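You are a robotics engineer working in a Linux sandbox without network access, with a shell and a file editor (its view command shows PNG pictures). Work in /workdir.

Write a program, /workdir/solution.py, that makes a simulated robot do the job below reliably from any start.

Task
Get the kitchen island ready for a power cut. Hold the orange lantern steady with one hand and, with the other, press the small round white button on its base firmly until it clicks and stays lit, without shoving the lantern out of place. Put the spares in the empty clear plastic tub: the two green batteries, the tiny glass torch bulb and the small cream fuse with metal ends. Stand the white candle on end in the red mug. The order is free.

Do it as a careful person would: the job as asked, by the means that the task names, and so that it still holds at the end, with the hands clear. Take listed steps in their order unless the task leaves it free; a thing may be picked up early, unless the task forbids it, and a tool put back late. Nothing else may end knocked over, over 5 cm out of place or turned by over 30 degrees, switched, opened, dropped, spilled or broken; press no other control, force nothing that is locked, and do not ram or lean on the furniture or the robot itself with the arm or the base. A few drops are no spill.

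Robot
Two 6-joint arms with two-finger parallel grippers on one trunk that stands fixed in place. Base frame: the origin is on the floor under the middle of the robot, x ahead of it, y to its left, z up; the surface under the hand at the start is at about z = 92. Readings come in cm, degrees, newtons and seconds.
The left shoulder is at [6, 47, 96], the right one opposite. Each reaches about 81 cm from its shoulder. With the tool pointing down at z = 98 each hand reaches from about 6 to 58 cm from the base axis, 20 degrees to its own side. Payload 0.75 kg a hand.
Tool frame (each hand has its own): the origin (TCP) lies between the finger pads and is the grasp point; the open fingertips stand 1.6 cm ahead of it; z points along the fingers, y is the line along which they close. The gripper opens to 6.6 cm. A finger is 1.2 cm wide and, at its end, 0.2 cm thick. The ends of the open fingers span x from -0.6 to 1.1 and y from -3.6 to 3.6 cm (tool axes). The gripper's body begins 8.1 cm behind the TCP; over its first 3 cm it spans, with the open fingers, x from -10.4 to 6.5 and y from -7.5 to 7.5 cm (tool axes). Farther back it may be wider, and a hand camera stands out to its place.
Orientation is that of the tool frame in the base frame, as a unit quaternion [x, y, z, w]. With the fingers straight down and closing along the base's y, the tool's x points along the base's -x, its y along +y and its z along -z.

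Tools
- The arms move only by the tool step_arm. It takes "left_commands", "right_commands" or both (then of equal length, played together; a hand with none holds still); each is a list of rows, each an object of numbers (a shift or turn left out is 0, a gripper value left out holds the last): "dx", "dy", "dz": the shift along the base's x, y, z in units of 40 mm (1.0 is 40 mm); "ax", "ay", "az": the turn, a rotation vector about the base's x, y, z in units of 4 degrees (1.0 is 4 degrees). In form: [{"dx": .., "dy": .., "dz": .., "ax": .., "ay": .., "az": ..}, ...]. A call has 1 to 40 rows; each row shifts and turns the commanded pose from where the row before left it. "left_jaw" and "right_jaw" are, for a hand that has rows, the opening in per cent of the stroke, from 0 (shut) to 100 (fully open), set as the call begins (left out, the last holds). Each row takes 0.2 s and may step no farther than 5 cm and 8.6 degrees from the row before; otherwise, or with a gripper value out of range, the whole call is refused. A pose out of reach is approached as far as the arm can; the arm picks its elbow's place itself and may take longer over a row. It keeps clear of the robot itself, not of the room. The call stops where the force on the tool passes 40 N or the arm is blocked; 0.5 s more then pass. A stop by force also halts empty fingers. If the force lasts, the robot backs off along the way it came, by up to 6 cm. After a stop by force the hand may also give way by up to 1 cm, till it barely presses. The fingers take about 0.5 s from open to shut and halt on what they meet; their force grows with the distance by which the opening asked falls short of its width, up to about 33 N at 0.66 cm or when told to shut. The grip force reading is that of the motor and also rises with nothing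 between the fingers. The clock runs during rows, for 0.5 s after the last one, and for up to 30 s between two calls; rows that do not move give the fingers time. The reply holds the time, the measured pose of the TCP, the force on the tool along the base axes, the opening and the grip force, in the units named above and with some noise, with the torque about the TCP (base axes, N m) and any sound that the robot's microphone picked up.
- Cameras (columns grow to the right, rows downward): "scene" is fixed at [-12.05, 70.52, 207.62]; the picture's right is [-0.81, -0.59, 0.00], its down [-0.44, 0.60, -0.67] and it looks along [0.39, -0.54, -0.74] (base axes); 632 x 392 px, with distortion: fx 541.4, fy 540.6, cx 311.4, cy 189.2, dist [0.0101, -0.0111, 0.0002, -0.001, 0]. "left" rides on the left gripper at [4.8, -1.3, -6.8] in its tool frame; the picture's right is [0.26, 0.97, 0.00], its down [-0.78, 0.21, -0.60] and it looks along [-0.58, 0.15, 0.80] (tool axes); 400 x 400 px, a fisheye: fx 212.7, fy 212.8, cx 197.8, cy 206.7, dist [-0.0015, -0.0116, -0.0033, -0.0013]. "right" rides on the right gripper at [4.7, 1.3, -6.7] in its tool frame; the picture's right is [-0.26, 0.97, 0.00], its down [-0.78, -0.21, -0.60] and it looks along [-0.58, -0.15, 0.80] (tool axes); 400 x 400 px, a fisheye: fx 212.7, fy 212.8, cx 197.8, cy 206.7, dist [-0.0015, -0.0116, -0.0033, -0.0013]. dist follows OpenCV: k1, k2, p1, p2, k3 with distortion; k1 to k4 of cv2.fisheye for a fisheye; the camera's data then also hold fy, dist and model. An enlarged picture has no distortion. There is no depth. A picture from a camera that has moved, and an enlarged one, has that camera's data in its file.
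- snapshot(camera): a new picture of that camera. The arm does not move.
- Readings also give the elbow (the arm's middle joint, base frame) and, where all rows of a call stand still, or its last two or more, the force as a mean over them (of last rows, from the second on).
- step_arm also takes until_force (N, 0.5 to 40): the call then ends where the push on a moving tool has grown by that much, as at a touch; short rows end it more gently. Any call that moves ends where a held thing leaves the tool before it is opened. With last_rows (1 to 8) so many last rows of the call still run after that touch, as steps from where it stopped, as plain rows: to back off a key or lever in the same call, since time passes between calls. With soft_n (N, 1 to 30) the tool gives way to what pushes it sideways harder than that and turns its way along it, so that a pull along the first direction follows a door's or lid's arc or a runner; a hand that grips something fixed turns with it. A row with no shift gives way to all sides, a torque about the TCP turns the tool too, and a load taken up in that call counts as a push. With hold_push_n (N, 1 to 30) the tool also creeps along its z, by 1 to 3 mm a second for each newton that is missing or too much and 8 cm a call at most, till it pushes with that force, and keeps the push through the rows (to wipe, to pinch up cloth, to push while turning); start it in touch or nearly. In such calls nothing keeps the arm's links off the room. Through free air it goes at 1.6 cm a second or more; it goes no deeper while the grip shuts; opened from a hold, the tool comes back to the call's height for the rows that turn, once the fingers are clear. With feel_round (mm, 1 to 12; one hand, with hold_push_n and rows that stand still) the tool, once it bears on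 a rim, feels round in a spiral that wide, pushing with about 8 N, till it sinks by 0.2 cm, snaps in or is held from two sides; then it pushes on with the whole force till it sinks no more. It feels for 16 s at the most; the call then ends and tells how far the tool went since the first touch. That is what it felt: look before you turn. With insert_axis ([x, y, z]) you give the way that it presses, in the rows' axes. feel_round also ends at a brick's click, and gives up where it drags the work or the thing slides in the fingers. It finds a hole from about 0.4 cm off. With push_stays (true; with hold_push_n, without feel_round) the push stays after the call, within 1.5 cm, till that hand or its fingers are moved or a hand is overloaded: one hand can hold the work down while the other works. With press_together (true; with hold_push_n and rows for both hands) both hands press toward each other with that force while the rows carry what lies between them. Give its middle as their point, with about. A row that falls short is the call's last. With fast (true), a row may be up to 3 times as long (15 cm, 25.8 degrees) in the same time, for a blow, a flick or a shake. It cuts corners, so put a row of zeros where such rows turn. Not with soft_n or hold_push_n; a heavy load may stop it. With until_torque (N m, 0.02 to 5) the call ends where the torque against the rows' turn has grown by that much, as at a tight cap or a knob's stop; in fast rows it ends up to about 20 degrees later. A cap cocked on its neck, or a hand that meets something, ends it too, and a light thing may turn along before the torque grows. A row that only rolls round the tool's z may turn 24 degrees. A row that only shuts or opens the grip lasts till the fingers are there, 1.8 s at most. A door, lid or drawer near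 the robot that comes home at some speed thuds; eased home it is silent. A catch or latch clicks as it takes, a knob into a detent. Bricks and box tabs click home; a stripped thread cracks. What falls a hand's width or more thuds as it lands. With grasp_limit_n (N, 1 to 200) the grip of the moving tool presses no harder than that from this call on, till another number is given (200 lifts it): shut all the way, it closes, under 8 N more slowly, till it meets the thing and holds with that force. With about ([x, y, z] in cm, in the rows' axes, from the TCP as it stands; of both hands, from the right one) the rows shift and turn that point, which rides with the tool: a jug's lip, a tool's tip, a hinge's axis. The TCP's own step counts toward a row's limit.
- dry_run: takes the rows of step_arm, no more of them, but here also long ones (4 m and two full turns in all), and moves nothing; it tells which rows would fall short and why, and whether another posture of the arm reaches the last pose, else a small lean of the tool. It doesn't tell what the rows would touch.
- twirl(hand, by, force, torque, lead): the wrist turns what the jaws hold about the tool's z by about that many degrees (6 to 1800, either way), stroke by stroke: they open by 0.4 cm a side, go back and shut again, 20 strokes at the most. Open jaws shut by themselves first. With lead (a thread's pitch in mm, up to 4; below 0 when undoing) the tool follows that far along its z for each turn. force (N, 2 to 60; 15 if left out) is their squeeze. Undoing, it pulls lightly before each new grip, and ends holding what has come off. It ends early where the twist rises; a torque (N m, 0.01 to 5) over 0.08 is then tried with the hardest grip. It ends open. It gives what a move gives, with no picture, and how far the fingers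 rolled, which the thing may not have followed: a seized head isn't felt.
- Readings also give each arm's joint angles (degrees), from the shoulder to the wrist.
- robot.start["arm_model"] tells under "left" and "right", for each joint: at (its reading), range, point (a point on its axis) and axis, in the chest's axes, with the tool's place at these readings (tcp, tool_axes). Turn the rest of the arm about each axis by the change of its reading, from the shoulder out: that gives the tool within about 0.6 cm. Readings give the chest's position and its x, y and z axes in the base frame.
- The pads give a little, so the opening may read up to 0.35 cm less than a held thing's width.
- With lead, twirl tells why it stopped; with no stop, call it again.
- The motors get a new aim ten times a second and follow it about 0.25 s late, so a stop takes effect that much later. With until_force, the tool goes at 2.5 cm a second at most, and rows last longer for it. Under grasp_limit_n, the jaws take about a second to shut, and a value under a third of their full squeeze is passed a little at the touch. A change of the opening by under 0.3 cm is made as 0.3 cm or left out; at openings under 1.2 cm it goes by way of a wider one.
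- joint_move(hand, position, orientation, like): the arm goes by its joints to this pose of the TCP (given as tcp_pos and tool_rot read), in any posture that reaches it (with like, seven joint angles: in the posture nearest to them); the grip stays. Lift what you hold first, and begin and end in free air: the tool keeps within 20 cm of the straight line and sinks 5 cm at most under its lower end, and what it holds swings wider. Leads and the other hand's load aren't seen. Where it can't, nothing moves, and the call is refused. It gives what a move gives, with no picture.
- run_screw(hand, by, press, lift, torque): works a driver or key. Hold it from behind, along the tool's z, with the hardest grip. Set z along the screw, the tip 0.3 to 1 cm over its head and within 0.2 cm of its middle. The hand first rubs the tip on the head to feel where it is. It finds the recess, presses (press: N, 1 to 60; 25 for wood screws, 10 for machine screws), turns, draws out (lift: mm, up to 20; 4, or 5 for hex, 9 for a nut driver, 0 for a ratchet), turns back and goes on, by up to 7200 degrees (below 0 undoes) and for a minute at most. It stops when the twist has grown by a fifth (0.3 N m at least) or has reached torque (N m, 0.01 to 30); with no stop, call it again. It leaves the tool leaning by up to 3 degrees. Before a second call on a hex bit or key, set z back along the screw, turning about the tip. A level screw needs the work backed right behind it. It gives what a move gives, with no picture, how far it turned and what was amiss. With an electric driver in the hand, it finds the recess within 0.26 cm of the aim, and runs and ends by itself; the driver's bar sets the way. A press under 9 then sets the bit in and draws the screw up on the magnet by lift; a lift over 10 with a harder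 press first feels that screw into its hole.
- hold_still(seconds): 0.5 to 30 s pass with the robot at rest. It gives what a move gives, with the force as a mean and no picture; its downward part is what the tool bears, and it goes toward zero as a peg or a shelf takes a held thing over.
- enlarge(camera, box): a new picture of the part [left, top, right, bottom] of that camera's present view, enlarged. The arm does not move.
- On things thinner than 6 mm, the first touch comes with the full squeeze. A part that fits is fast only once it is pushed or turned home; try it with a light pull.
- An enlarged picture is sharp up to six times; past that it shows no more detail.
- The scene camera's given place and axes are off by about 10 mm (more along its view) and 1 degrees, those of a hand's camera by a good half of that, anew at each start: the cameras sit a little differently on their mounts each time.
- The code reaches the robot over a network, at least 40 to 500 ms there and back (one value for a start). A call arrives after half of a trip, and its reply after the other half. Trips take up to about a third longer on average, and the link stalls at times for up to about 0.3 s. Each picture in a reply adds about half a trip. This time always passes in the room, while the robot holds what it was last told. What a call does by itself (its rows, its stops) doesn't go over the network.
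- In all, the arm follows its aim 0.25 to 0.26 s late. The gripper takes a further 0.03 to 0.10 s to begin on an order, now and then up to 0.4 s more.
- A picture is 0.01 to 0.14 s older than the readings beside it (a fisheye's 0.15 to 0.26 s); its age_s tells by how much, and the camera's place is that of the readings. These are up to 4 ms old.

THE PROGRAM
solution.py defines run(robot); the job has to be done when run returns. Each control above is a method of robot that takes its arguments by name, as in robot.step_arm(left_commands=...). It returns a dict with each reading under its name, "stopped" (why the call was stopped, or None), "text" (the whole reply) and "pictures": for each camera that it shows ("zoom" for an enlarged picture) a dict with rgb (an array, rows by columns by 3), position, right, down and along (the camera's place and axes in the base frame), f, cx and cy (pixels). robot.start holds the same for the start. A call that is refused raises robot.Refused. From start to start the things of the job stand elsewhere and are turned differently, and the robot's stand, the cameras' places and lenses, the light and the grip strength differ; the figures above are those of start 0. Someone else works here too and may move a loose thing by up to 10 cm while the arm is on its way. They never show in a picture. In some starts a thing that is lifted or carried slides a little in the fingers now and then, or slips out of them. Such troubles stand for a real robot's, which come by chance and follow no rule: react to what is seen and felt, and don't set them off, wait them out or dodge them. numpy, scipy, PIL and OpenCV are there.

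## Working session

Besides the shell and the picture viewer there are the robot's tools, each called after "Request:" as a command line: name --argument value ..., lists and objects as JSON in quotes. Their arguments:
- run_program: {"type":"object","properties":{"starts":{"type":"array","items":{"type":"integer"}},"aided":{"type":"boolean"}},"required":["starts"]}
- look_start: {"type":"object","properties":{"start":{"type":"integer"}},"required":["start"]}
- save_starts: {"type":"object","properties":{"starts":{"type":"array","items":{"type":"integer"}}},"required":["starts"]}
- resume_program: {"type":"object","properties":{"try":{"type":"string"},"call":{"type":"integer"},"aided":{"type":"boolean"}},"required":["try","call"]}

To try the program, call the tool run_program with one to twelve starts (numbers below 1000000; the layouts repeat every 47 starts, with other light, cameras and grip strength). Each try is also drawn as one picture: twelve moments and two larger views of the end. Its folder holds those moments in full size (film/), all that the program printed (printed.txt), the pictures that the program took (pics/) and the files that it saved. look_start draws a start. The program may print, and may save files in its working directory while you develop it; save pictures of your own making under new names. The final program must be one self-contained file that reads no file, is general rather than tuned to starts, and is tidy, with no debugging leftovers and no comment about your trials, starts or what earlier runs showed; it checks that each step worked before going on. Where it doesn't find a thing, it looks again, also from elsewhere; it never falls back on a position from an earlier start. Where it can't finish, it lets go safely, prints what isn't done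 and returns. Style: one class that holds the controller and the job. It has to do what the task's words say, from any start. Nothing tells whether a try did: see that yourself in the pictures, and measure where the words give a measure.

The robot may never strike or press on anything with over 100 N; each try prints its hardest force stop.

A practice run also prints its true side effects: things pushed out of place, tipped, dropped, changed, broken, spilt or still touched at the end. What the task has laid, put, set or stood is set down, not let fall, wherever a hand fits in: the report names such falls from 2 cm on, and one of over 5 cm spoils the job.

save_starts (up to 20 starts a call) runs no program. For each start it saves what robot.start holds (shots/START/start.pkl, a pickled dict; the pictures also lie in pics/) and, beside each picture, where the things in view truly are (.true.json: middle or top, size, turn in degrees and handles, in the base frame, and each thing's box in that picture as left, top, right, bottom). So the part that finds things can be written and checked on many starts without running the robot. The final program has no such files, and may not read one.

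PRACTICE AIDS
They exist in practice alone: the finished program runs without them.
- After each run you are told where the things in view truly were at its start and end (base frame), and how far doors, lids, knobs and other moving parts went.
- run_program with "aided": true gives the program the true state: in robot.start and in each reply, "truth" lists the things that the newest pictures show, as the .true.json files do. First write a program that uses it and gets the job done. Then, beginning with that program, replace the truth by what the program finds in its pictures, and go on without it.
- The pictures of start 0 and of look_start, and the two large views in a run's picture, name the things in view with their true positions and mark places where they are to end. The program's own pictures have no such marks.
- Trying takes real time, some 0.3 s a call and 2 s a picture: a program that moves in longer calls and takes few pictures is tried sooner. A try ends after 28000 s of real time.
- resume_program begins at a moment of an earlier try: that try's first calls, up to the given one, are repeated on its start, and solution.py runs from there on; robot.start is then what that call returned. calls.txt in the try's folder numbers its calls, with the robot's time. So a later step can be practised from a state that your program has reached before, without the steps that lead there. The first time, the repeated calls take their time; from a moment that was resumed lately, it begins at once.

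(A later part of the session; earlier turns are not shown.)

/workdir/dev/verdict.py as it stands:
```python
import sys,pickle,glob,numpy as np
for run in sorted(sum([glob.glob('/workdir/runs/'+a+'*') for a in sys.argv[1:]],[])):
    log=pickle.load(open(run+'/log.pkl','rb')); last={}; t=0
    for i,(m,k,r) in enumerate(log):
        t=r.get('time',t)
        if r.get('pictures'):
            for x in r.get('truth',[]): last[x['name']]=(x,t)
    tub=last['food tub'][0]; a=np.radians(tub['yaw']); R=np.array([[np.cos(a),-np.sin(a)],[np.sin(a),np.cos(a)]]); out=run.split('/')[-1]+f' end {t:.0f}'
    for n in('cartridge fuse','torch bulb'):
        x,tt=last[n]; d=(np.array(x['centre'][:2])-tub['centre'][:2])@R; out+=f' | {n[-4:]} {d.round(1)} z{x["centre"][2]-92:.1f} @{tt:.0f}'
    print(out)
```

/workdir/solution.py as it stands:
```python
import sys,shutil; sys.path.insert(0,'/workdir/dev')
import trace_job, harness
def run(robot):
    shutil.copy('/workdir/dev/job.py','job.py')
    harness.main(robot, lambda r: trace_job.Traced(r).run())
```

Request:
run_program --starts '[20036,20041,21157,21159,21173,21183,21182,21164,21169,21176]' --aided true

```text
start 20036: the program ran to its end; ended at 691 s after 383 calls; force stops 0; side effects: none; picture: runs/057_start20036/film.png
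truly, at the start (base frame, cm): wind-up lantern middle [58.0, -26.7, 105.4], turned 176.0 degrees; lantern switch middle [58.5, -20.4, 96.5], slid to -0.0 (shut 0.0, open 0.4); torch battery middle [49.9, 19.1, 95.0], turned 27.0 degrees; food tub middle [46.5, -9.9, 95.5], turned -105.0 degrees; torch battery middle [46.4, 26.1, 95.0], turned -146.0 degrees; torch bulb middle [38.8, 0.4, 92.6], turned 2.0 degrees; cartridge fuse middle [44.9, 10.8, 92.7], turned -89.0 degrees; household candle middle [35.1, -44.7, 93.0], turned 150.0 degrees; red mug middle [51.9, -56.6, 96.5], turned -94.0 degrees; sugar cane stick middle [59.2, 38.0, 93.4], turned -176.0 degrees; sugar cane stick middle [62.8, 38.0, 93.4], turned -4.0 degrees; juice glass middle [65.0, 60.0, 96.8], turned 90.0 degrees
truly, at the end (base frame, cm): wind-up lantern middle [58.3, -26.8, 105.4], turned 178.0 degrees; lantern switch middle [58.5, -20.4, 96.5], slid to -0.0 (shut 0.0, open 0.4); torch battery middle [43.3, -11.1, 95.4], turned 42.0 degrees; food tub middle [46.6, -9.6, 95.5], turned -104.0 degrees; torch battery middle [47.7, -8.9, 95.4], turned -106.0 degrees; torch bulb middle [51.9, -7.2, 93.0], turned -30.0 degrees; household candle middle [52.6, -54.7, 100.6], turned -142.0 degrees; red mug middle [51.9, -56.6, 96.5], turned -94.0 degrees; lantern crank middle [49.4, -26.5, 95.5], turned to -0.1 degrees (shut 0.0, open 360.0); juice glass middle [62.0, -38.0, 96.8], turned 90.0 degrees; sugar cane stick middle [59.2, 38.0, 93.4], turned -176.0 degrees
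truly, parts that move: lantern switch slides from 0 (shut) to 4 (open) mm: -0 at the start, -0 to 4 on the way, -0 at the end; lantern crank turns from 0 (shut) to 360 (open) degrees: 0 at the start, -0.1 to 0 on the way, -0.1 at the end; island bowl cupboard left drawer slides from 0 (shut) to 300 (open) mm: 0 at the start, 0 to 0 on the way, 0 at the end; cane mill crank turns from 0 (shut) to 360 (open) degrees: -0 at the start, -0 to -0 on the way, -0 at the end; island bowl cupboard right drawer slides from 0 (shut) to 300 (open) mm: 0 at the start, 0 to 0 on the way, 0 at the end; citrus press lever turns from 0 (shut) to 80 (open) degrees: -0 at the start, -0 to -0 on the way, -0 at the end; island gadget cupboard left drawer slides from 0 (shut) to 300 (open) mm: 0 at the start, 0 to 0 on the way, 0 at the end; island gadget cupboard right drawer slides from 0 (shut) to 300 (open) mm: 0 at the start, 0 to 0 on the way, 0 at the end

start 20041: the program ran to its end; ended at 785 s after 440 calls; force stops 1, the hardest at 40 N; side effects: none; picture: runs/057_start20041/film.png
truly, at the start (base frame, cm): wind-up lantern middle [54.1, -10.4, 105.4], turned 58.0 degrees; torch battery middle [48.1, 27.5, 95.0], turned -143.0 degrees; food tub middle [53.7, 7.3, 95.5], turned 81.0 degrees; torch battery middle [57.8, 18.6, 95.0], turned 18.0 degrees; torch bulb middle [43.3, -11.4, 92.6], turned 27.0 degrees; cartridge fuse middle [44.7, 10.3, 92.7], turned -177.0 degrees; household candle middle [37.9, -33.0, 93.0], turned 176.0 degrees; red mug middle [54.9, -26.8, 96.5], turned -103.0 degrees; sugar cane stick middle [64.2, 43.0, 93.4], turned -176.0 degrees; sugar cane stick middle [67.8, 43.0, 93.4], turned -4.0 degrees; juice glass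 middle [67.0, -33.0, 96.8], turned 90.0 degrees
truly, at the end (base frame, cm): wind-up lantern middle [54.1, -10.2, 105.4], turned 59.0 degrees; lantern switch middle [59.5, -13.5, 96.5], slid to -0.0 (shut 0.0, open 0.4); torch battery middle [56.2, 7.3, 95.4], turned 156.0 degrees; food tub middle [53.7, 7.3, 95.5], turned 81.0 degrees; torch battery middle [51.9, 9.5, 95.4], turned 32.0 degrees; torch bulb middle [49.0, 5.0, 93.0], turned 97.0 degrees; cartridge fuse middle [54.0, 5.1, 93.1], turned -116.0 degrees; household candle middle [55.8, -24.8, 100.6], turned -94.0 degrees; red mug middle [54.9, -26.8, 96.5], turned -103.0 degrees
truly, parts that move: lantern switch slides from 0 (shut) to 4 (open) mm: -0 at the start, -0 to 4 on the way, -0 at the end; island bowl cupboard left drawer slides from 0 (shut) to 300 (open) mm: 0 at the start, 0 to 0 on the way, 0 at the end; cane mill crank turns from 0 (shut) to 360 (open) degrees: -0 at the start, -0 to -0 on the way, -0 at the end; lantern crank turns from 0 (shut) to 360 (open) degrees: 0 at the start, -0.2 to 0 on the way, -0.2 at the end; island bowl cupboard right drawer slides from 0 (shut) to 300 (open) mm: 0 at the start, 0 to 0 on the way, 0 at the end; island gadget cupboard right drawer slides from 0 (shut) to 300 (open) mm: 0 at the start, 0 to 0 on the way, 0 at the end; island gadget cupboard left drawer slides from 0 (shut) to 300 (open) mm: 0 at the start, 0 to 0 on the way, 0 at the end

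start 21157: the program ran to its end; ended at 733 s after 382 calls; force stops 0; side effects: none; picture: runs/057_start21157/film.png
truly, at the start (base frame, cm): wind-up lantern middle [61.2, 9.0, 105.4], turned 178.0 degrees; lantern switch middle [61.4, 15.3, 96.5], slid to -0.0 (shut 0.0, open 0.4); torch battery middle [42.7, 43.4, 95.0], turned -31.0 degrees; food tub middle [55.0, 33.9, 95.5], turned -169.0 degrees; torch battery middle [62.0, 55.8, 95.0], turned 142.0 degrees; torch bulb middle [50.9, 23.9, 92.6], turned 26.0 degrees; cartridge fuse middle [52.7, 44.2, 92.7], turned -69.0 degrees; household candle middle [46.1, -9.7, 93.0], turned 22.0 degrees; red mug middle [59.5, -22.9, 96.5], turned 102.0 degrees; lantern crank middle [52.3, 9.3, 95.5], turned to 0.0 degrees (shut 0.0, open 360.0)
truly, at the end (base frame, cm): wind-up lantern middle [61.4, 9.1, 105.4], turned 180.0 degrees; lantern switch middle [61.4, 15.4, 96.5], slid to -0.0 (shut 0.0, open 0.4); torch battery middle [56.0, 31.1, 95.4], turned 0.0 degrees; food tub middle [55.2, 33.9, 95.5], turned -169.0 degrees; torch battery middle [54.7, 35.2, 95.4], turned 81.0 degrees; torch bulb middle [59.3, 31.3, 93.0], turned 6.0 degrees; cartridge fuse middle [58.3, 36.4, 93.1], turned 21.0 degrees; household candle middle [60.4, -24.4, 100.6], turned -12.0 degrees; red mug middle [59.5, -22.9, 96.5], turned 102.0 degrees
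truly, parts that move: lantern switch slides from 0 (shut) to 4 (open) mm: -0 at the start, -0 to 4 on the way, -0 at the end; lantern crank turns from 0 (shut) to 360 (open) degrees: 0 at the start, 0 to 0.6 on the way, 0.6 at the end; island gadget cupboard right drawer slides from 0 (shut) to 300 (open) mm: 0 at the start, 0 to 0 on the way, 0 at the end; island gadget cupboard left drawer slides from 0 (shut) to 300 (open) mm: 0 at the start, 0 to 0 on the way, 0 at the end; island bowl cupboard right drawer slides from 0 (shut) to 300 (open) mm: 0 at the start, 0 to 0 on the way, 0 at the end

start 21159: the program ran to its end; ended at 494 s after 264 calls; force stops 0; side effects: none; picture: runs/057_start21159/film.png
truly, at the start (base frame, cm): wind-up lantern middle [57.8, -8.6, 105.4], turned 4.0 degrees; lantern switch middle [58.2, -14.9, 96.5], slid to -0.0 (shut 0.0, open 0.4); torch battery middle [56.4, 30.4, 95.0], turned 172.0 degrees; food tub middle [62.9, 18.5, 95.5], turned -1.0 degrees; torch battery middle [52.5, 42.9, 95.0], turned -72.0 degrees; torch bulb middle [52.1, 25.0, 92.6], turned 25.0 degrees; cartridge fuse middle [42.5, 34.1, 92.7], turned 49.0 degrees; household candle middle [46.7, -6.8, 93.0], turned -177.0 degrees; red mug middle [44.4, -31.7, 96.5], turned -165.0 degrees
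truly, at the end (base frame, cm): wind-up lantern middle [57.7, -8.7, 105.4], turned 5.0 degrees; lantern switch middle [58.2, -15.0, 96.5], slid to -0.0 (shut 0.0, open 0.4); torch battery middle [61.7, 21.8, 95.4], turned 156.0 degrees; food tub middle [62.9, 18.5, 95.5], turned -2.0 degrees; torch battery middle [60.8, 17.1, 95.4], turned -125.0 degrees; torch bulb middle [63.8, 14.8, 93.0], turned 55.0 degrees; cartridge fuse middle [65.4, 18.3, 93.1], turned 83.0 degrees; household candle middle [50.9, -38.3, 100.6], turned -132.0 degrees; red mug middle [49.1, -39.4, 96.5], turned -165.0 degrees
truly, parts that move: lantern switch slides from 0 (shut) to 4 (open) mm: -0 at the start, -0 to 4 on the way, -0 at the end; island bowl cupboard right drawer slides from 0 (shut) to 300 (open) mm: 0 at the start, 0 to 0 on the way, 0 at the end; lantern crank turns from 0 (shut) to 360 (open) degrees: 0 at the start, 0 to 0 on the way, -0 at the end; island gadget cupboard right drawer slides from 0 (shut) to 300 (open) mm: 0 at the start, 0 to 0 on the way, 0 at the end; island gadget cupboard left drawer slides from 0 (shut) to 300 (open) mm: 0 at the start, 0 to 0 on the way, 0 at the end

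start 21173: the program ran to its end; ended at 630 s after 339 calls; force stops 0; side effects: none; picture: runs/057_start21173/film.png
truly, at the start (base frame, cm): wind-up lantern middle [49.7, -10.5, 105.4], turned -1.0 degrees; lantern switch middle [49.6, -16.8, 96.5], slid to -0.0 (shut 0.0, open 0.4); torch battery middle [39.6, 26.6, 95.0], turned -117.0 degrees; food tub middle [52.7, 4.2, 95.5], turned 166.0 degrees; torch battery middle [52.4, 27.4, 95.0], turned 9.0 degrees; torch bulb middle [36.3, -1.6, 92.6], turned 175.0 degrees; cartridge fuse middle [55.8, 20.7, 92.7], turned -83.0 degrees; household candle middle [50.0, -27.5, 93.0], turned 91.0 degrees; red mug middle [46.4, -37.8, 96.5], turned 41.0 degrees; sugar cane stick middle [64.2, 53.0, 93.4], turned -176.0 degrees
truly, at the end (base frame, cm): wind-up lantern middle [50.4, -10.6, 105.4], turned -3.0 degrees; lantern switch middle [50.1, -17.0, 96.5], slid to -0.0 (shut 0.0, open 0.4); torch battery middle [55.2, 4.2, 95.4], turned -159.0 degrees; food tub middle [52.1, 4.1, 95.5], turned 164.0 degrees; torch battery middle [50.3, 5.2, 95.4], turned -41.0 degrees; torch bulb middle [53.6, -0.7, 93.0], turned -94.0 degrees; cartridge fuse middle [54.2, 1.9, 93.1], turned 53.0 degrees; household candle middle [45.3, -39.2, 100.6], turned -98.0 degrees; red mug middle [46.4, -37.8, 96.5], turned 40.0 degrees
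truly, parts that move: lantern switch slides from 0 (shut) to 4 (open) mm: -0 at the start, -0 to 4 on the way, -0 at the end; island bowl cupboard right drawer slides from 0 (shut) to 300 (open) mm: 0 at the start, 0 to 0 on the way, 0 at the end; lantern crank turns from 0 (shut) to 360 (open) degrees: 0 at the start, 0 to 0 on the way, 0 at the end; island gadget cupboard left drawer slides from 0 (shut) to 300 (open) mm: 0 at the start, 0 to 0 on the way, 0 at the end

start 21183: the program ran to its end; ended at 650 s after 334 calls; force stops 0; side effects: none; picture: runs/057_start21183/film.png
truly, at the start (base frame, cm): wind-up lantern middle [56.3, -4.3, 105.4], turned -174.0 degrees; lantern switch middle [55.6, 2.0, 96.5], slid to -0.0 (shut 0.0, open 0.4); torch battery middle [56.7, 30.1, 95.0], turned -179.0 degrees; food tub middle [55.2, 20.4, 95.5], turned 179.0 degrees; torch battery middle [42.3, 38.8, 95.0], turned -2.0 degrees; torch bulb middle [38.5, 14.5, 92.6], turned -45.0 degrees; cartridge fuse middle [45.0, 20.4, 92.7], turned -26.0 degrees; household candle middle [36.6, -3.4, 93.0], turned 179.0 degrees; red mug middle [54.6, -19.8, 96.5], turned -87.0 degrees; lantern crank middle [47.5, -5.2, 95.5], turned to 0.0 degrees (shut 0.0, open 360.0); island gadget cupboard right drawer middle [51.8, -51.7, 76.8], slid to 0.0 (shut 0.0, open 30.0)
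truly, at the end (base frame, cm): wind-up lantern middle [56.3, -4.5, 105.4], turned -173.0 degrees; lantern switch middle [55.6, 1.8, 96.5], slid to -0.0 (shut 0.0, open 0.4); torch battery middle [55.4, 17.4, 95.4], turned -159.0 degrees; food tub middle [55.2, 20.4, 95.5], turned 179.0 degrees; torch battery middle [52.4, 21.1, 95.4], turned -28.0 degrees; torch bulb middle [58.2, 19.9, 93.0], turned -172.0 degrees; cartridge fuse middle [56.8, 22.7, 93.1], turned -84.0 degrees; household candle middle [55.1, -18.3, 100.6], turned -101.0 degrees; red mug middle [54.6, -19.8, 96.5], turned -87.0 degrees
truly, parts that move: lantern switch slides from 0 (shut) to 4 (open) mm: -0 at the start, -0 to 4 on the way, -0 at the end; lantern crank turns from 0 (shut) to 360 (open) degrees: 0 at the start, 0 to 0.1 on the way, 0 at the end; island gadget cupboard right drawer slides from 0 (shut) to 300 (open) mm: 0 at the start, 0 to 0 on the way, 0 at the end; island gadget cupboard left drawer slides from 0 (shut) to 300 (open) mm: 0 at the start, 0 to 0 on the way, 0 at the end; island bowl cupboard right drawer slides from 0 (shut) to 300 (open) mm: 0 at the start, 0 to 0 on the way, 0 at the end; citrus press lever turns from 0 (shut) to 80 (open) degrees: -0 at the start, -0 to -0 on the way, -0 at the end

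start 21182: the program ran to its end; ended at 463 s after 270 calls; force stops 0; side effects: none; picture: runs/057_start21182/film.png
truly, at the start (base frame, cm): wind-up lantern middle [47.6, -2.1, 105.4], turned 24.0 degrees; lantern switch middle [50.2, -7.9, 96.5], slid to -0.0 (shut 0.0, open 0.4); torch battery middle [36.3, 18.9, 95.0], turned 4.0 degrees; food tub middle [55.9, 15.7, 95.5], turned 32.0 degrees; torch battery middle [52.5, 44.1, 95.0], turned -65.0 degrees; torch bulb middle [36.8, 4.2, 92.6], turned -47.0 degrees; cartridge fuse middle [37.0, 12.7, 92.7], turned 135.0 degrees; household candle middle [36.9, -17.2, 93.0], turned -3.0 degrees; red mug middle [49.3, -34.3, 96.5], turned -69.0 degrees; lantern crank middle [55.7, 1.5, 95.5], turned to 0.0 degrees (shut 0.0, open 360.0)
truly, at the end (base frame, cm): wind-up lantern middle [47.6, -2.0, 105.4], turned 24.0 degrees; lantern switch middle [50.2, -7.7, 96.5], slid to -0.0 (shut 0.0, open 0.4); torch battery middle [54.0, 17.2, 95.4], turned 93.0 degrees; food tub middle [56.1, 16.0, 95.5], turned 32.0 degrees; torch battery middle [57.4, 19.0, 95.4], turned -147.0 degrees; torch bulb middle [60.3, 16.5, 93.0], turned 160.0 degrees; cartridge fuse middle [59.7, 14.9, 93.1], turned 75.0 degrees; household candle middle [49.0, -32.0, 100.6], turned -8.0 degrees; red mug middle [49.3, -34.3, 96.5], turned -69.0 degrees
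truly, parts that move: lantern switch slides from 0 (shut) to 4 (open) mm: -0 at the start, -0 to 4 on the way, -0 at the end; lantern crank turns from 0 (shut) to 360 (open) degrees: 0 at the start, 0 to 0 on the way, 0 at the end; island bowl cupboard right drawer slides from 0 (shut) to 300 (open) mm: 0 at the start, 0 to 0 on the way, 0 at the end; island gadget cupboard right drawer slides from 0 (shut) to 300 (open) mm: 0 at the start, 0 to 0 on the way, 0 at the end; island gadget cupboard left drawer slides from 0 (shut) to 300 (open) mm: 0 at the start, 0 to 0 on the way, 0 at the end; island bowl cupboard left drawer slides from 0 (shut) to 300 (open) mm: 0 at the start, 0 to 0 on the way, 0 at the end

start 21164: the program ran to its end; ended at 621 s after 329 calls; force stops 0; side effects: none; picture: runs/057_start21164/film.png
truly, at the start (base frame, cm): wind-up lantern middle [58.0, -26.7, 105.4], turned 176.0 degrees; lantern switch middle [58.5, -20.4, 96.5], slid to -0.0 (shut 0.0, open 0.4); torch battery middle [49.9, 19.1, 95.0], turned 27.0 degrees; food tub middle [46.5, -9.9, 95.5], turned -105.0 degrees; torch battery middle [46.4, 26.1, 95.0], turned -146.0 degrees; torch bulb middle [38.8, 0.4, 92.6], turned 2.0 degrees; cartridge fuse middle [44.9, 10.8, 92.7], turned -89.0 degrees; household candle middle [35.1, -44.7, 93.0], turned 150.0 degrees; red mug middle [51.9, -56.6, 96.5], turned -94.0 degrees; sugar cane stick middle [59.2, 38.0, 93.4], turned -176.0 degrees; sugar cane stick middle [62.8, 38.0, 93.4], turned -4.0 degrees; juice glass middle [65.0, 60.0, 96.8], turned 90.0 degrees
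truly, at the end (base frame, cm): wind-up lantern middle [58.3, -26.4, 105.4], turned 177.0 degrees; lantern switch middle [58.7, -20.1, 96.5], slid to -0.0 (shut 0.0, open 0.4); torch battery middle [45.3, -9.3, 94.1], turned -169.0 degrees; food tub middle [46.4, -9.9, 95.5], turned -105.0 degrees; torch battery middle [42.4, -12.2, 95.4], turned -161.0 degrees; cartridge fuse middle [49.5, -8.8, 93.1], turned -76.0 degrees; household candle middle [52.7, -55.5, 100.6], turned -121.0 degrees; red mug middle [51.9, -56.6, 96.5], turned -94.0 degrees; lantern crank middle [49.4, -25.9, 95.5], turned to -0.0 degrees (shut 0.0, open 360.0); juice glass middle [62.0, -38.0, 96.8], turned 90.0 degrees
truly, parts that move: lantern switch slides from 0 (shut) to 4 (open) mm: -0 at the start, -0 to 4 on the way, -0 at the end; lantern crank turns from 0 (shut) to 360 (open) degrees: 0 at the start, 0 to 0 on the way, -0 at the end; island bowl cupboard left drawer slides from 0 (shut) to 300 (open) mm: 0 at the start, 0 to 0 on the way, 0 at the end; cane mill crank turns from 0 (shut) to 360 (open) degrees: -0 at the start, -0 to -0 on the way, -0 at the end; island bowl cupboard right drawer slides from 0 (shut) to 300 (open) mm: 0 at the start, 0 to 0 on the way, 0 at the end; island gadget cupboard left drawer slides from 0 (shut) to 300 (open) mm: 0 at the start, 0 to 0 on the way, 0 at the end; island gadget cupboard right drawer slides from 0 (shut) to 300 (open) mm: 0 at the start, 0 to 0 on the way, 0 at the end; citrus press lever turns from 0 (shut) to 80 (open) degrees: -0 at the start, -0 to -0 on the way, -0 at the end

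start 21169: the program ran to its end; ended at 814 s after 467 calls; force stops 3, the hardest at 40 N; side effects: none; picture: runs/057_start21169/film.png
truly, at the start (base frame, cm): wind-up lantern middle [54.1, -10.4, 105.4], turned 58.0 degrees; lantern switch middle [59.5, -13.8, 96.5], slid to -0.0 (shut 0.0, open 0.4); torch battery middle [48.1, 27.5, 95.0], turned -143.0 degrees; food tub middle [53.7, 7.3, 95.5], turned 81.0 degrees; torch battery middle [57.8, 18.6, 95.0], turned 18.0 degrees; torch bulb middle [43.3, -11.4, 92.6], turned 27.0 degrees; cartridge fuse middle [44.7, 10.3, 92.7], turned -177.0 degrees; household candle middle [37.9, -33.0, 93.0], turned 176.0 degrees; red mug middle [54.9, -26.8, 96.5], turned -103.0 degrees; sugar cane stick middle [64.2, 43.0, 93.4], turned -176.0 degrees; lantern crank middle [58.8, -2.8, 95.5], turned to 0.0 degrees (shut 0.0, open 360.0)
truly, at the end (base frame, cm): wind-up lantern middle [54.5, -10.3, 105.4], turned 58.0 degrees; lantern switch middle [59.9, -13.7, 96.5], slid to -0.0 (shut 0.0, open 0.4); torch battery middle [51.6, 5.1, 95.4], turned -175.0 degrees; food tub middle [53.7, 7.4, 95.5], turned 82.0 degrees; torch battery middle [51.5, 9.7, 95.4], turned 21.0 degrees; torch bulb middle [56.7, 11.1, 92.9], turned -122.0 degrees; cartridge fuse middle [55.1, 6.0, 93.1], turned 10.0 degrees; household candle middle [55.1, -25.2, 100.6], turned -93.0 degrees; red mug middle [54.9, -26.8, 96.5], turned -103.0 degrees
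truly, parts that move: lantern switch slides from 0 (shut) to 4 (open) mm: -0 at the start, -0 to 4 on the way, -0 at the end; lantern crank turns from 0 (shut) to 360 (open) degrees: 0 at the start, 0 to 0.6 on the way, 0.5 at the end; island bowl cupboard left drawer slides from 0 (shut) to 300 (open) mm: 0 at the start, 0 to 0 on the way, 0 at the end; cane mill crank turns from 0 (shut) to 360 (open) degrees: -0 at the start, -0 to -0 on the way, -0 at the end; island bowl cupboard right drawer slides from 0 (shut) to 300 (open) mm: 0 at the start, 0 to 0 on the way, 0 at the end; island gadget cupboard left drawer slides from 0 (shut) to 300 (open) mm: 0 at the start, 0 to 0 on the way, 0 at the end

start 21176: the program ran to its end; ended at 588 s after 332 calls; force stops 1, the hardest at 55 N; side effects: none; picture: runs/057_start21176/film.png
truly, at the start (base frame, cm): wind-up lantern middle [52.1, -21.4, 105.4], turned 98.0 degrees; lantern switch middle [58.4, -20.5, 96.5], slid to -0.0 (shut 0.0, open 0.4); torch battery middle [40.1, 7.0, 95.0], turned 87.0 degrees; food tub middle [55.4, -1.2, 95.5], turned -19.0 degrees; torch battery middle [48.8, 31.9, 95.0], turned 83.0 degrees; torch bulb middle [41.4, -4.5, 92.6], turned -72.0 degrees; cartridge fuse middle [50.2, 9.6, 92.7], turned -103.0 degrees; household candle middle [38.8, -35.3, 93.0], turned 165.0 degrees; red mug middle [50.1, -36.5, 96.5], turned -153.0 degrees; lantern crank middle [50.8, -12.6, 95.5], turned to 0.0 degrees (shut 0.0, open 360.0); sugar cane stick middle [64.2, 43.0, 93.4], turned -176.0 degrees
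truly, at the end (base frame, cm): wind-up lantern middle [51.3, -21.5, 105.4], turned 94.0 degrees; lantern switch middle [57.6, -21.1, 96.5], slid to -0.0 (shut 0.0, open 0.4); torch battery middle [52.3, -2.7, 95.4], turned 92.0 degrees; food tub middle [55.4, -0.8, 95.5], turned -21.0 degrees; torch battery middle [54.0, 1.8, 95.4], turned 72.0 degrees; torch bulb middle [60.0, 1.8, 92.9], turned 94.0 degrees; cartridge fuse middle [57.8, -1.1, 93.1], turned -100.0 degrees; household candle middle [52.2, -36.7, 100.6], turned -102.0 degrees; red mug middle [50.1, -36.5, 96.5], turned -153.0 degrees
truly, parts that move: lantern switch slides from 0 (shut) to 4 (open) mm: -0 at the start, -0 to 4 on the way, -0 at the end; lantern crank turns from 0 (shut) to 360 (open) degrees: 0 at the start, -0.1 to 0 on the way, -0.1 at the end; island bowl cupboard left drawer slides from 0 (shut) to 300 (open) mm: 0 at the start, 0 to 0 on the way, 0 at the end; cane mill crank turns from 0 (shut) to 360 (open) degrees: -0 at the start, -0 to -0 on the way, -0 at the end; island bowl cupboard right drawer slides from 0 (shut) to 300 (open) mm: 0 at the start, 0 to 0 on the way, 0 at the end; island gadget cupboard left drawer slides from 0 (shut) to 300 (open) mm: 0 at the start, 0 to 0 on the way, 0 at the end
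```

```bash
cd /workdir && cp dev/final_v2.py solution.py; python3 dev/verdict.py 057; for d in runs/057_*; do echo "== $d $(grep -c 'SOUND.*click' $d/log.txt) clicks; $(grep 'Not done\|job is done' $d/log.txt)"; grep "SETBACK\|Traceback" $d/log.txt | cut -c1-130; done; for n in 21176 21169; do grep -B7 STOPPED runs/057_start$n/log.txt | grep -v "detect\|follow_lan" | cut -c1-190; done
```

```text
057_start20036 end 691 | fuse [-3.2 -1.8] z1.1 @679 | bulb [-3.6  4.6] z1.0 @679
057_start20041 end 785 | fuse [-2.1 -0.6] z1.1 @785 | bulb [-3.   4.3] z1.0 @785
057_start21157 end 733 | fuse [-3.5 -1.9] z1.1 @733 | bulb [-3.5  3.3] z1.0 @733
057_start21159 end 494 | fuse [ 2.5 -0.1] z1.1 @494 | bulb [ 1.  -3.7] z1.0 @494
057_start21164 end 621 | fuse [-1.9  2.7] z1.1 @608 | bulb [-3.6 -4.4] z0.9 @608
057_start21169 end 814 | fuse [-1.2 -1.6] z1.1 @814 | bulb [ 4.1 -2.5] z0.9 @814
057_start21173 end 630 | fuse [-2.6  1.5] z1.1 @630 | bulb [-2.8  4.2] z1.0 @630
057_start21176 end 588 | fuse [2.3 0.6] z1.1 @588 | bulb [3.4 4.1] z0.9 @588
057_start21182 end 462 | fuse [ 2.5 -2.8] z1.1 @462 | bulb [ 3.8 -1.8] z1.0 @462
057_start21183 end 650 | fuse [-1.6 -2.3] z1.1 @650 | bulb [-3.   0.4] z1.0 @650
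== runs/057_start20036 1 clicks; The job is done.
 136    240s SETBACK the battery does not come to rest at the right height
 217    389s SETBACK the right arm was stopped: stopped in row 30 (right hand): the held thing left the tool; the commanded pose i
 221    394s SETBACK the lantern has slipped out of the right hand
 329    584s SETBACK the right arm cannot move straight there
== runs/057_start20041 1 clicks; The job is done.
 210    388s SETBACK something is in the right hand's way
 363    658s SETBACK the right arm was stopped: stopped in row 14 (right hand): the force on the tool passed its limit at 40 N (th
== runs/057_start21157 1 clicks; The job is done.
 295    564s SETBACK the left arm cannot move straight there
 316    601s SETBACK the left arm cannot move straight there
== runs/057_start21159 1 clicks; The job is done.
 167    311s SETBACK the mug does not show where it was
== runs/057_start21164 1 clicks; The job is done.
  65    134s SETBACK the bulb does not show where it was
== runs/057_start21169 1 clicks; The job is done.
 198    361s SETBACK the right arm was stopped: stopped in row 7 (right hand): the force on the tool passed its limit at 40 N (the
 227    417s SETBACK the right arm was stopped: stopped in row 12 (right hand): the force on the tool passed its limit at 40 N (th
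 254    465s SETBACK the right arm was stopped: stopped in row 9 (right hand): the force on the tool passed its limit at 40 N (the
== runs/057_start21173 1 clicks; The job is done.
  69    129s SETBACK the bulb does not show where it was
 181    318s SETBACK the candle does not show where it was
== runs/057_start21176 1 clicks; The job is done.
 160    266s SETBACK no hand can take the candle
 179    294s SETBACK the right arm was stopped: stopped in row 1 (right hand): the force on the tool passed its limit at 55 N (the
== runs/057_start21182 1 clicks; The job is done.
== runs/057_start21183 1 clicks; The job is done.
 285    553s SETBACK the right arm cannot move straight there
      wick 0.017
 169    280s   plan left 0 grasps -> mug None
 169    280s   plan right 929 grasps -> mug 5.7 at [ 52.66 -35.48   8.6 ] z [ 0.96 -0.16 -0.22] roll 0.00
 169    280s   take right candle *
 170    284s    jaw right 3.6 -> 3.54 F 0.0 tip [ 39.92 -29.03   9.13] z [ 0.11  0.15 -0.98] q [24. -1. 99.  6. 73. 75.]
 172    287s    confirm candle(38.5,-34.9,0.0,-105) -> candle(38.5,-34.9,0.0,-105) 0.74 reg err(-0.3,0.4,-0) z1.0 t0
 174    289s    confirm candle(38.5,-34.9,0.0,-105) -> candle(38.4,-34.9,0.0,-105) 0.67 reg err(-0.4,0.4,0) z1.0 t0
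   STOPPED 179 stopped in row 1 (right hand): the force on the tool passed its limit at 55 N (the readings are from after the stop); the commanded pose is now the measured one
 181    316s   take_handle right lantern *
 182    340s    jaw right 3.8 -> 3.81 F 0.1 tip [ 26.63 -47.08  26.64] z [ 0.33  0.   -0.94] q [ -0. -35.  95.  -0. 101.  -0.]
 191    352s    jaw right 0 -> 0.97 F 27.0 tip [55.24 -9.24 25.49] z [ 0.39  0.87 -0.31] q [ 25.  19.  67.  60.  46. -49.]
 192    352s   take_handle seen lantern(54.6,-10.5,-0.5,60) 0.34 [([54.1, -10.4, 105.4], 60.0, 0), -0.0]
 195    356s   bear [0. 0. 6.] moved [ 0.06  0.04 -0.01] F [12.1   4.65 -4.  ] [([54.2, -10.4, 105.4], 60.0, 0), -0.0]
   STOPPED 198 stopped in row 7 (right hand): the force on the tool passed its limit at 40 N (the readings are from after the stop); the commanded pose is now the measured one
--
 210    374s  stroke lantern * *
 210    374s   take_handle right lantern *
 220    408s    jaw right 0 -> 0.97 F 27.2 tip [55.59 -9.55 25.48] z [ 0.54  0.77 -0.34] q [ 29.  15.  72.  46.  34. -55.]
 221    408s   take_handle seen lantern(55.0,-10.7,-0.4,56) 0.31 [([54.4, -10.4, 105.4], 57.0, 0), -0.0]
 224    411s   bear [0. 0. 6.] moved [ 0.15 -0.22  0.43] F [-10.86  -4.53 -20.82] [([54.5, -10.6, 105.8], 56.0, 0), -0.0]
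   STOPPED 227 stopped in row 12 (right hand): the force on the tool passed its limit at 40 N (the readings are from after the stop); the commanded pose is now the measured one
--
 239    430s  stroke lantern * *
 239    430s   take_handle right lantern *
 246    455s    jaw right 0 -> 0.97 F 26.9 tip [55.15 -8.94 25.43] z [ 0.53  0.78 -0.31] q [ 29.  15.  73.  51.  33. -31.]
 247    455s   take_handle seen lantern(54.7,-10.3,-0.5,48) 0.33 [([53.8, -10.0, 105.4], 49.0, 0), -0.0]
 250    458s   bear [0. 0. 6.] moved [-0.01  0.07  0.02] F [ 7.44  3.38 -8.7 ] [([53.8, -10.0, 105.4], 48.0, 0), -0.0]
   STOPPED 254 stopped in row 9 (right hand): the force on the tool passed its limit at 40 N (the readings are from after the stop); the commanded pose is now the measured one
```

```bash
cd /workdir; ls; md5sum solution.py dev/final_v2.py dev/job.py; wc -l dev/job.py; ls runs | tail -20
```

```text
dev
pics
runs
shots
solution.py
src
start0
ef47672c5b4385eacf5a28f91116af3b  solution.py
ef47672c5b4385eacf5a28f91116af3b  dev/final_v2.py
a6fe66ee86929fc9f6a003ff770e55c7  dev/job.py
2239 dev/job.py
055_start20039
055_start20040
055_start20041
055_start20042
055_start20043
055_start20044
055_start20045
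056_start20034
056_start20036
056_start20041
057_start20036
057_start20041
057_start21157
057_start21159
057_start21164
057_start21169
057_start21173
057_start21176
057_start21182
057_start21183
```

```bash
cd /workdir; ls runs/057_start21176; grep -n "" runs/057_start21176/log.txt | sed -n 1,400p | grep -n -i -E "candle|stop" | head -60
```

```text
calls.txt
film
film.png
job.py
log.pkl
log.txt
pics
printed.txt
solution.py
survey.pkl
7:7:  28     43s    candle(38.4,-34.9,0.0,75) 0.80 err(-0.4,0.4,180) z1.0 t0
113:113: 154    259s deliver candle mug
115:115: 154    259s  pick candle .
116:116: 154    259s   find_wick candle
117:117: 156    263s    confirm candle(38.4,-34.9,0.0,75) -> candle(38.4,-34.9,0.0,75) 0.74 reg err(-0.4,0.4,180) z1.0 t0
118:118: 159    266s    confirm candle(38.4,-34.9,0.0,75) -> candle(38.5,-35.0,0.0,75) 0.69 reg err(-0.3,0.3,-180) z1.0 t0
119:119: 160    266s    confirm candle(38.5,-35.0,0.0,75) -> candle(38.5,-34.9,0.0,75) 0.85 reg err(-0.3,0.4,-180) z1.0 t0
130:130: 160    266s SETBACK no hand can take the candle
132:132: 163    274s deliver candle mug
134:134: 163    274s  pick candle .
135:135: 163    274s   find_wick candle
136:136: 165    276s    confirm candle(38.5,-34.9,0.0,-105) -> candle(38.4,-34.9,0.0,-105) 0.87 reg err(-0.4,0.4,0) z1.0 t0
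137:137: 168    280s    confirm candle(38.4,-34.9,0.0,-105) -> candle(38.5,-34.9,0.0,-105) 0.69 reg err(-0.3,0.4,0) z1.0 t0
138:138: 169    280s    confirm candle(38.5,-34.9,0.0,-105) -> candle(38.5,-34.9,0.0,-105) 0.86 reg err(-0.3,0.4,-0) z1.0 t0
143:143: 169    280s   take right candle *
145:145: 172    287s    confirm candle(38.5,-34.9,0.0,-105) -> candle(38.5,-34.9,0.0,-105) 0.74 reg err(-0.3,0.4,-0) z1.0 t0
146:146: 174    289s    confirm candle(38.5,-34.9,0.0,-105) -> candle(38.4,-34.9,0.0,-105) 0.67 reg err(-0.4,0.4,0) z1.0 t0
147:147:   STOPPED 179 stopped in row 1 (right hand): the force on the tool passed its limit at 55 N (the readings are from after the stop); the commanded pose is now the measured one
148:148: 179    294s SETBACK the right arm was stopped: stopped in row 1 (right hand): the force on the tool passed its limit at 55 N (the readings are from after the stop); the commanded pose is now the measured one
150:150: 184    304s deliver candle mug
152:152: 184    304s  pick candle .
153:153: 184    304s   find_wick candle
154:154: 186    307s    confirm candle(38.4,-34.9,0.0,-105) -> candle(37.9,-34.7,0.0,-108) 0.78 reg err(-0.5,0.4,-0) z1.0 t0
156:156: 189    315s    confirm candle(37.9,-34.7,0.0,-108) -> candle(38.0,-34.8,0.0,-108) 0.68 reg err(-0.4,0.3,0) z1.0 t0
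157:157: 190    315s    confirm candle(38.0,-34.8,0.0,-108) -> candle(38.0,-34.8,0.0,-108) 0.80 reg err(-0.4,0.3,-0) z1.0 t0
162:162: 190    315s   take right candle *
165:165: 193    328s    confirm candle(38.0,-34.8,0.0,-108) -> candle(38.0,-34.8,0.0,-108) 0.73 reg err(-0.4,0.3,-0) z1.0 t0
166:166: 195    330s    confirm candle(38.0,-34.8,0.0,-108) -> candle(38.1,-34.8,0.0,-108) 0.67 reg err(-0.3,0.3,0) z1.0 t0
171:171:      candle shift [2.5 0.5 0.  0. ]
178:178: 220    373s   detect standing candle ('standing candle(51.9,-36.3,0.0,-180)', 0.63, 'err(-0.3,0.4,-168) z8.6 t90')
179:179: 220    373s   shows_inside standing candle(51.9,-36.3,0.0,-180) True err(-0.3,0.4,-168) z8.6 t90
263:263: 330    586s  detect standing candle ('standing candle(51.9,-36.3,0.0,-180)', 0.62, 'err(-0.3,0.4,-168) z8.6 t90')
264:264: 330    586s  shows_inside standing candle(51.9,-36.3,0.0,-180) True err(-0.3,0.4,-168) z8.6 t90
```

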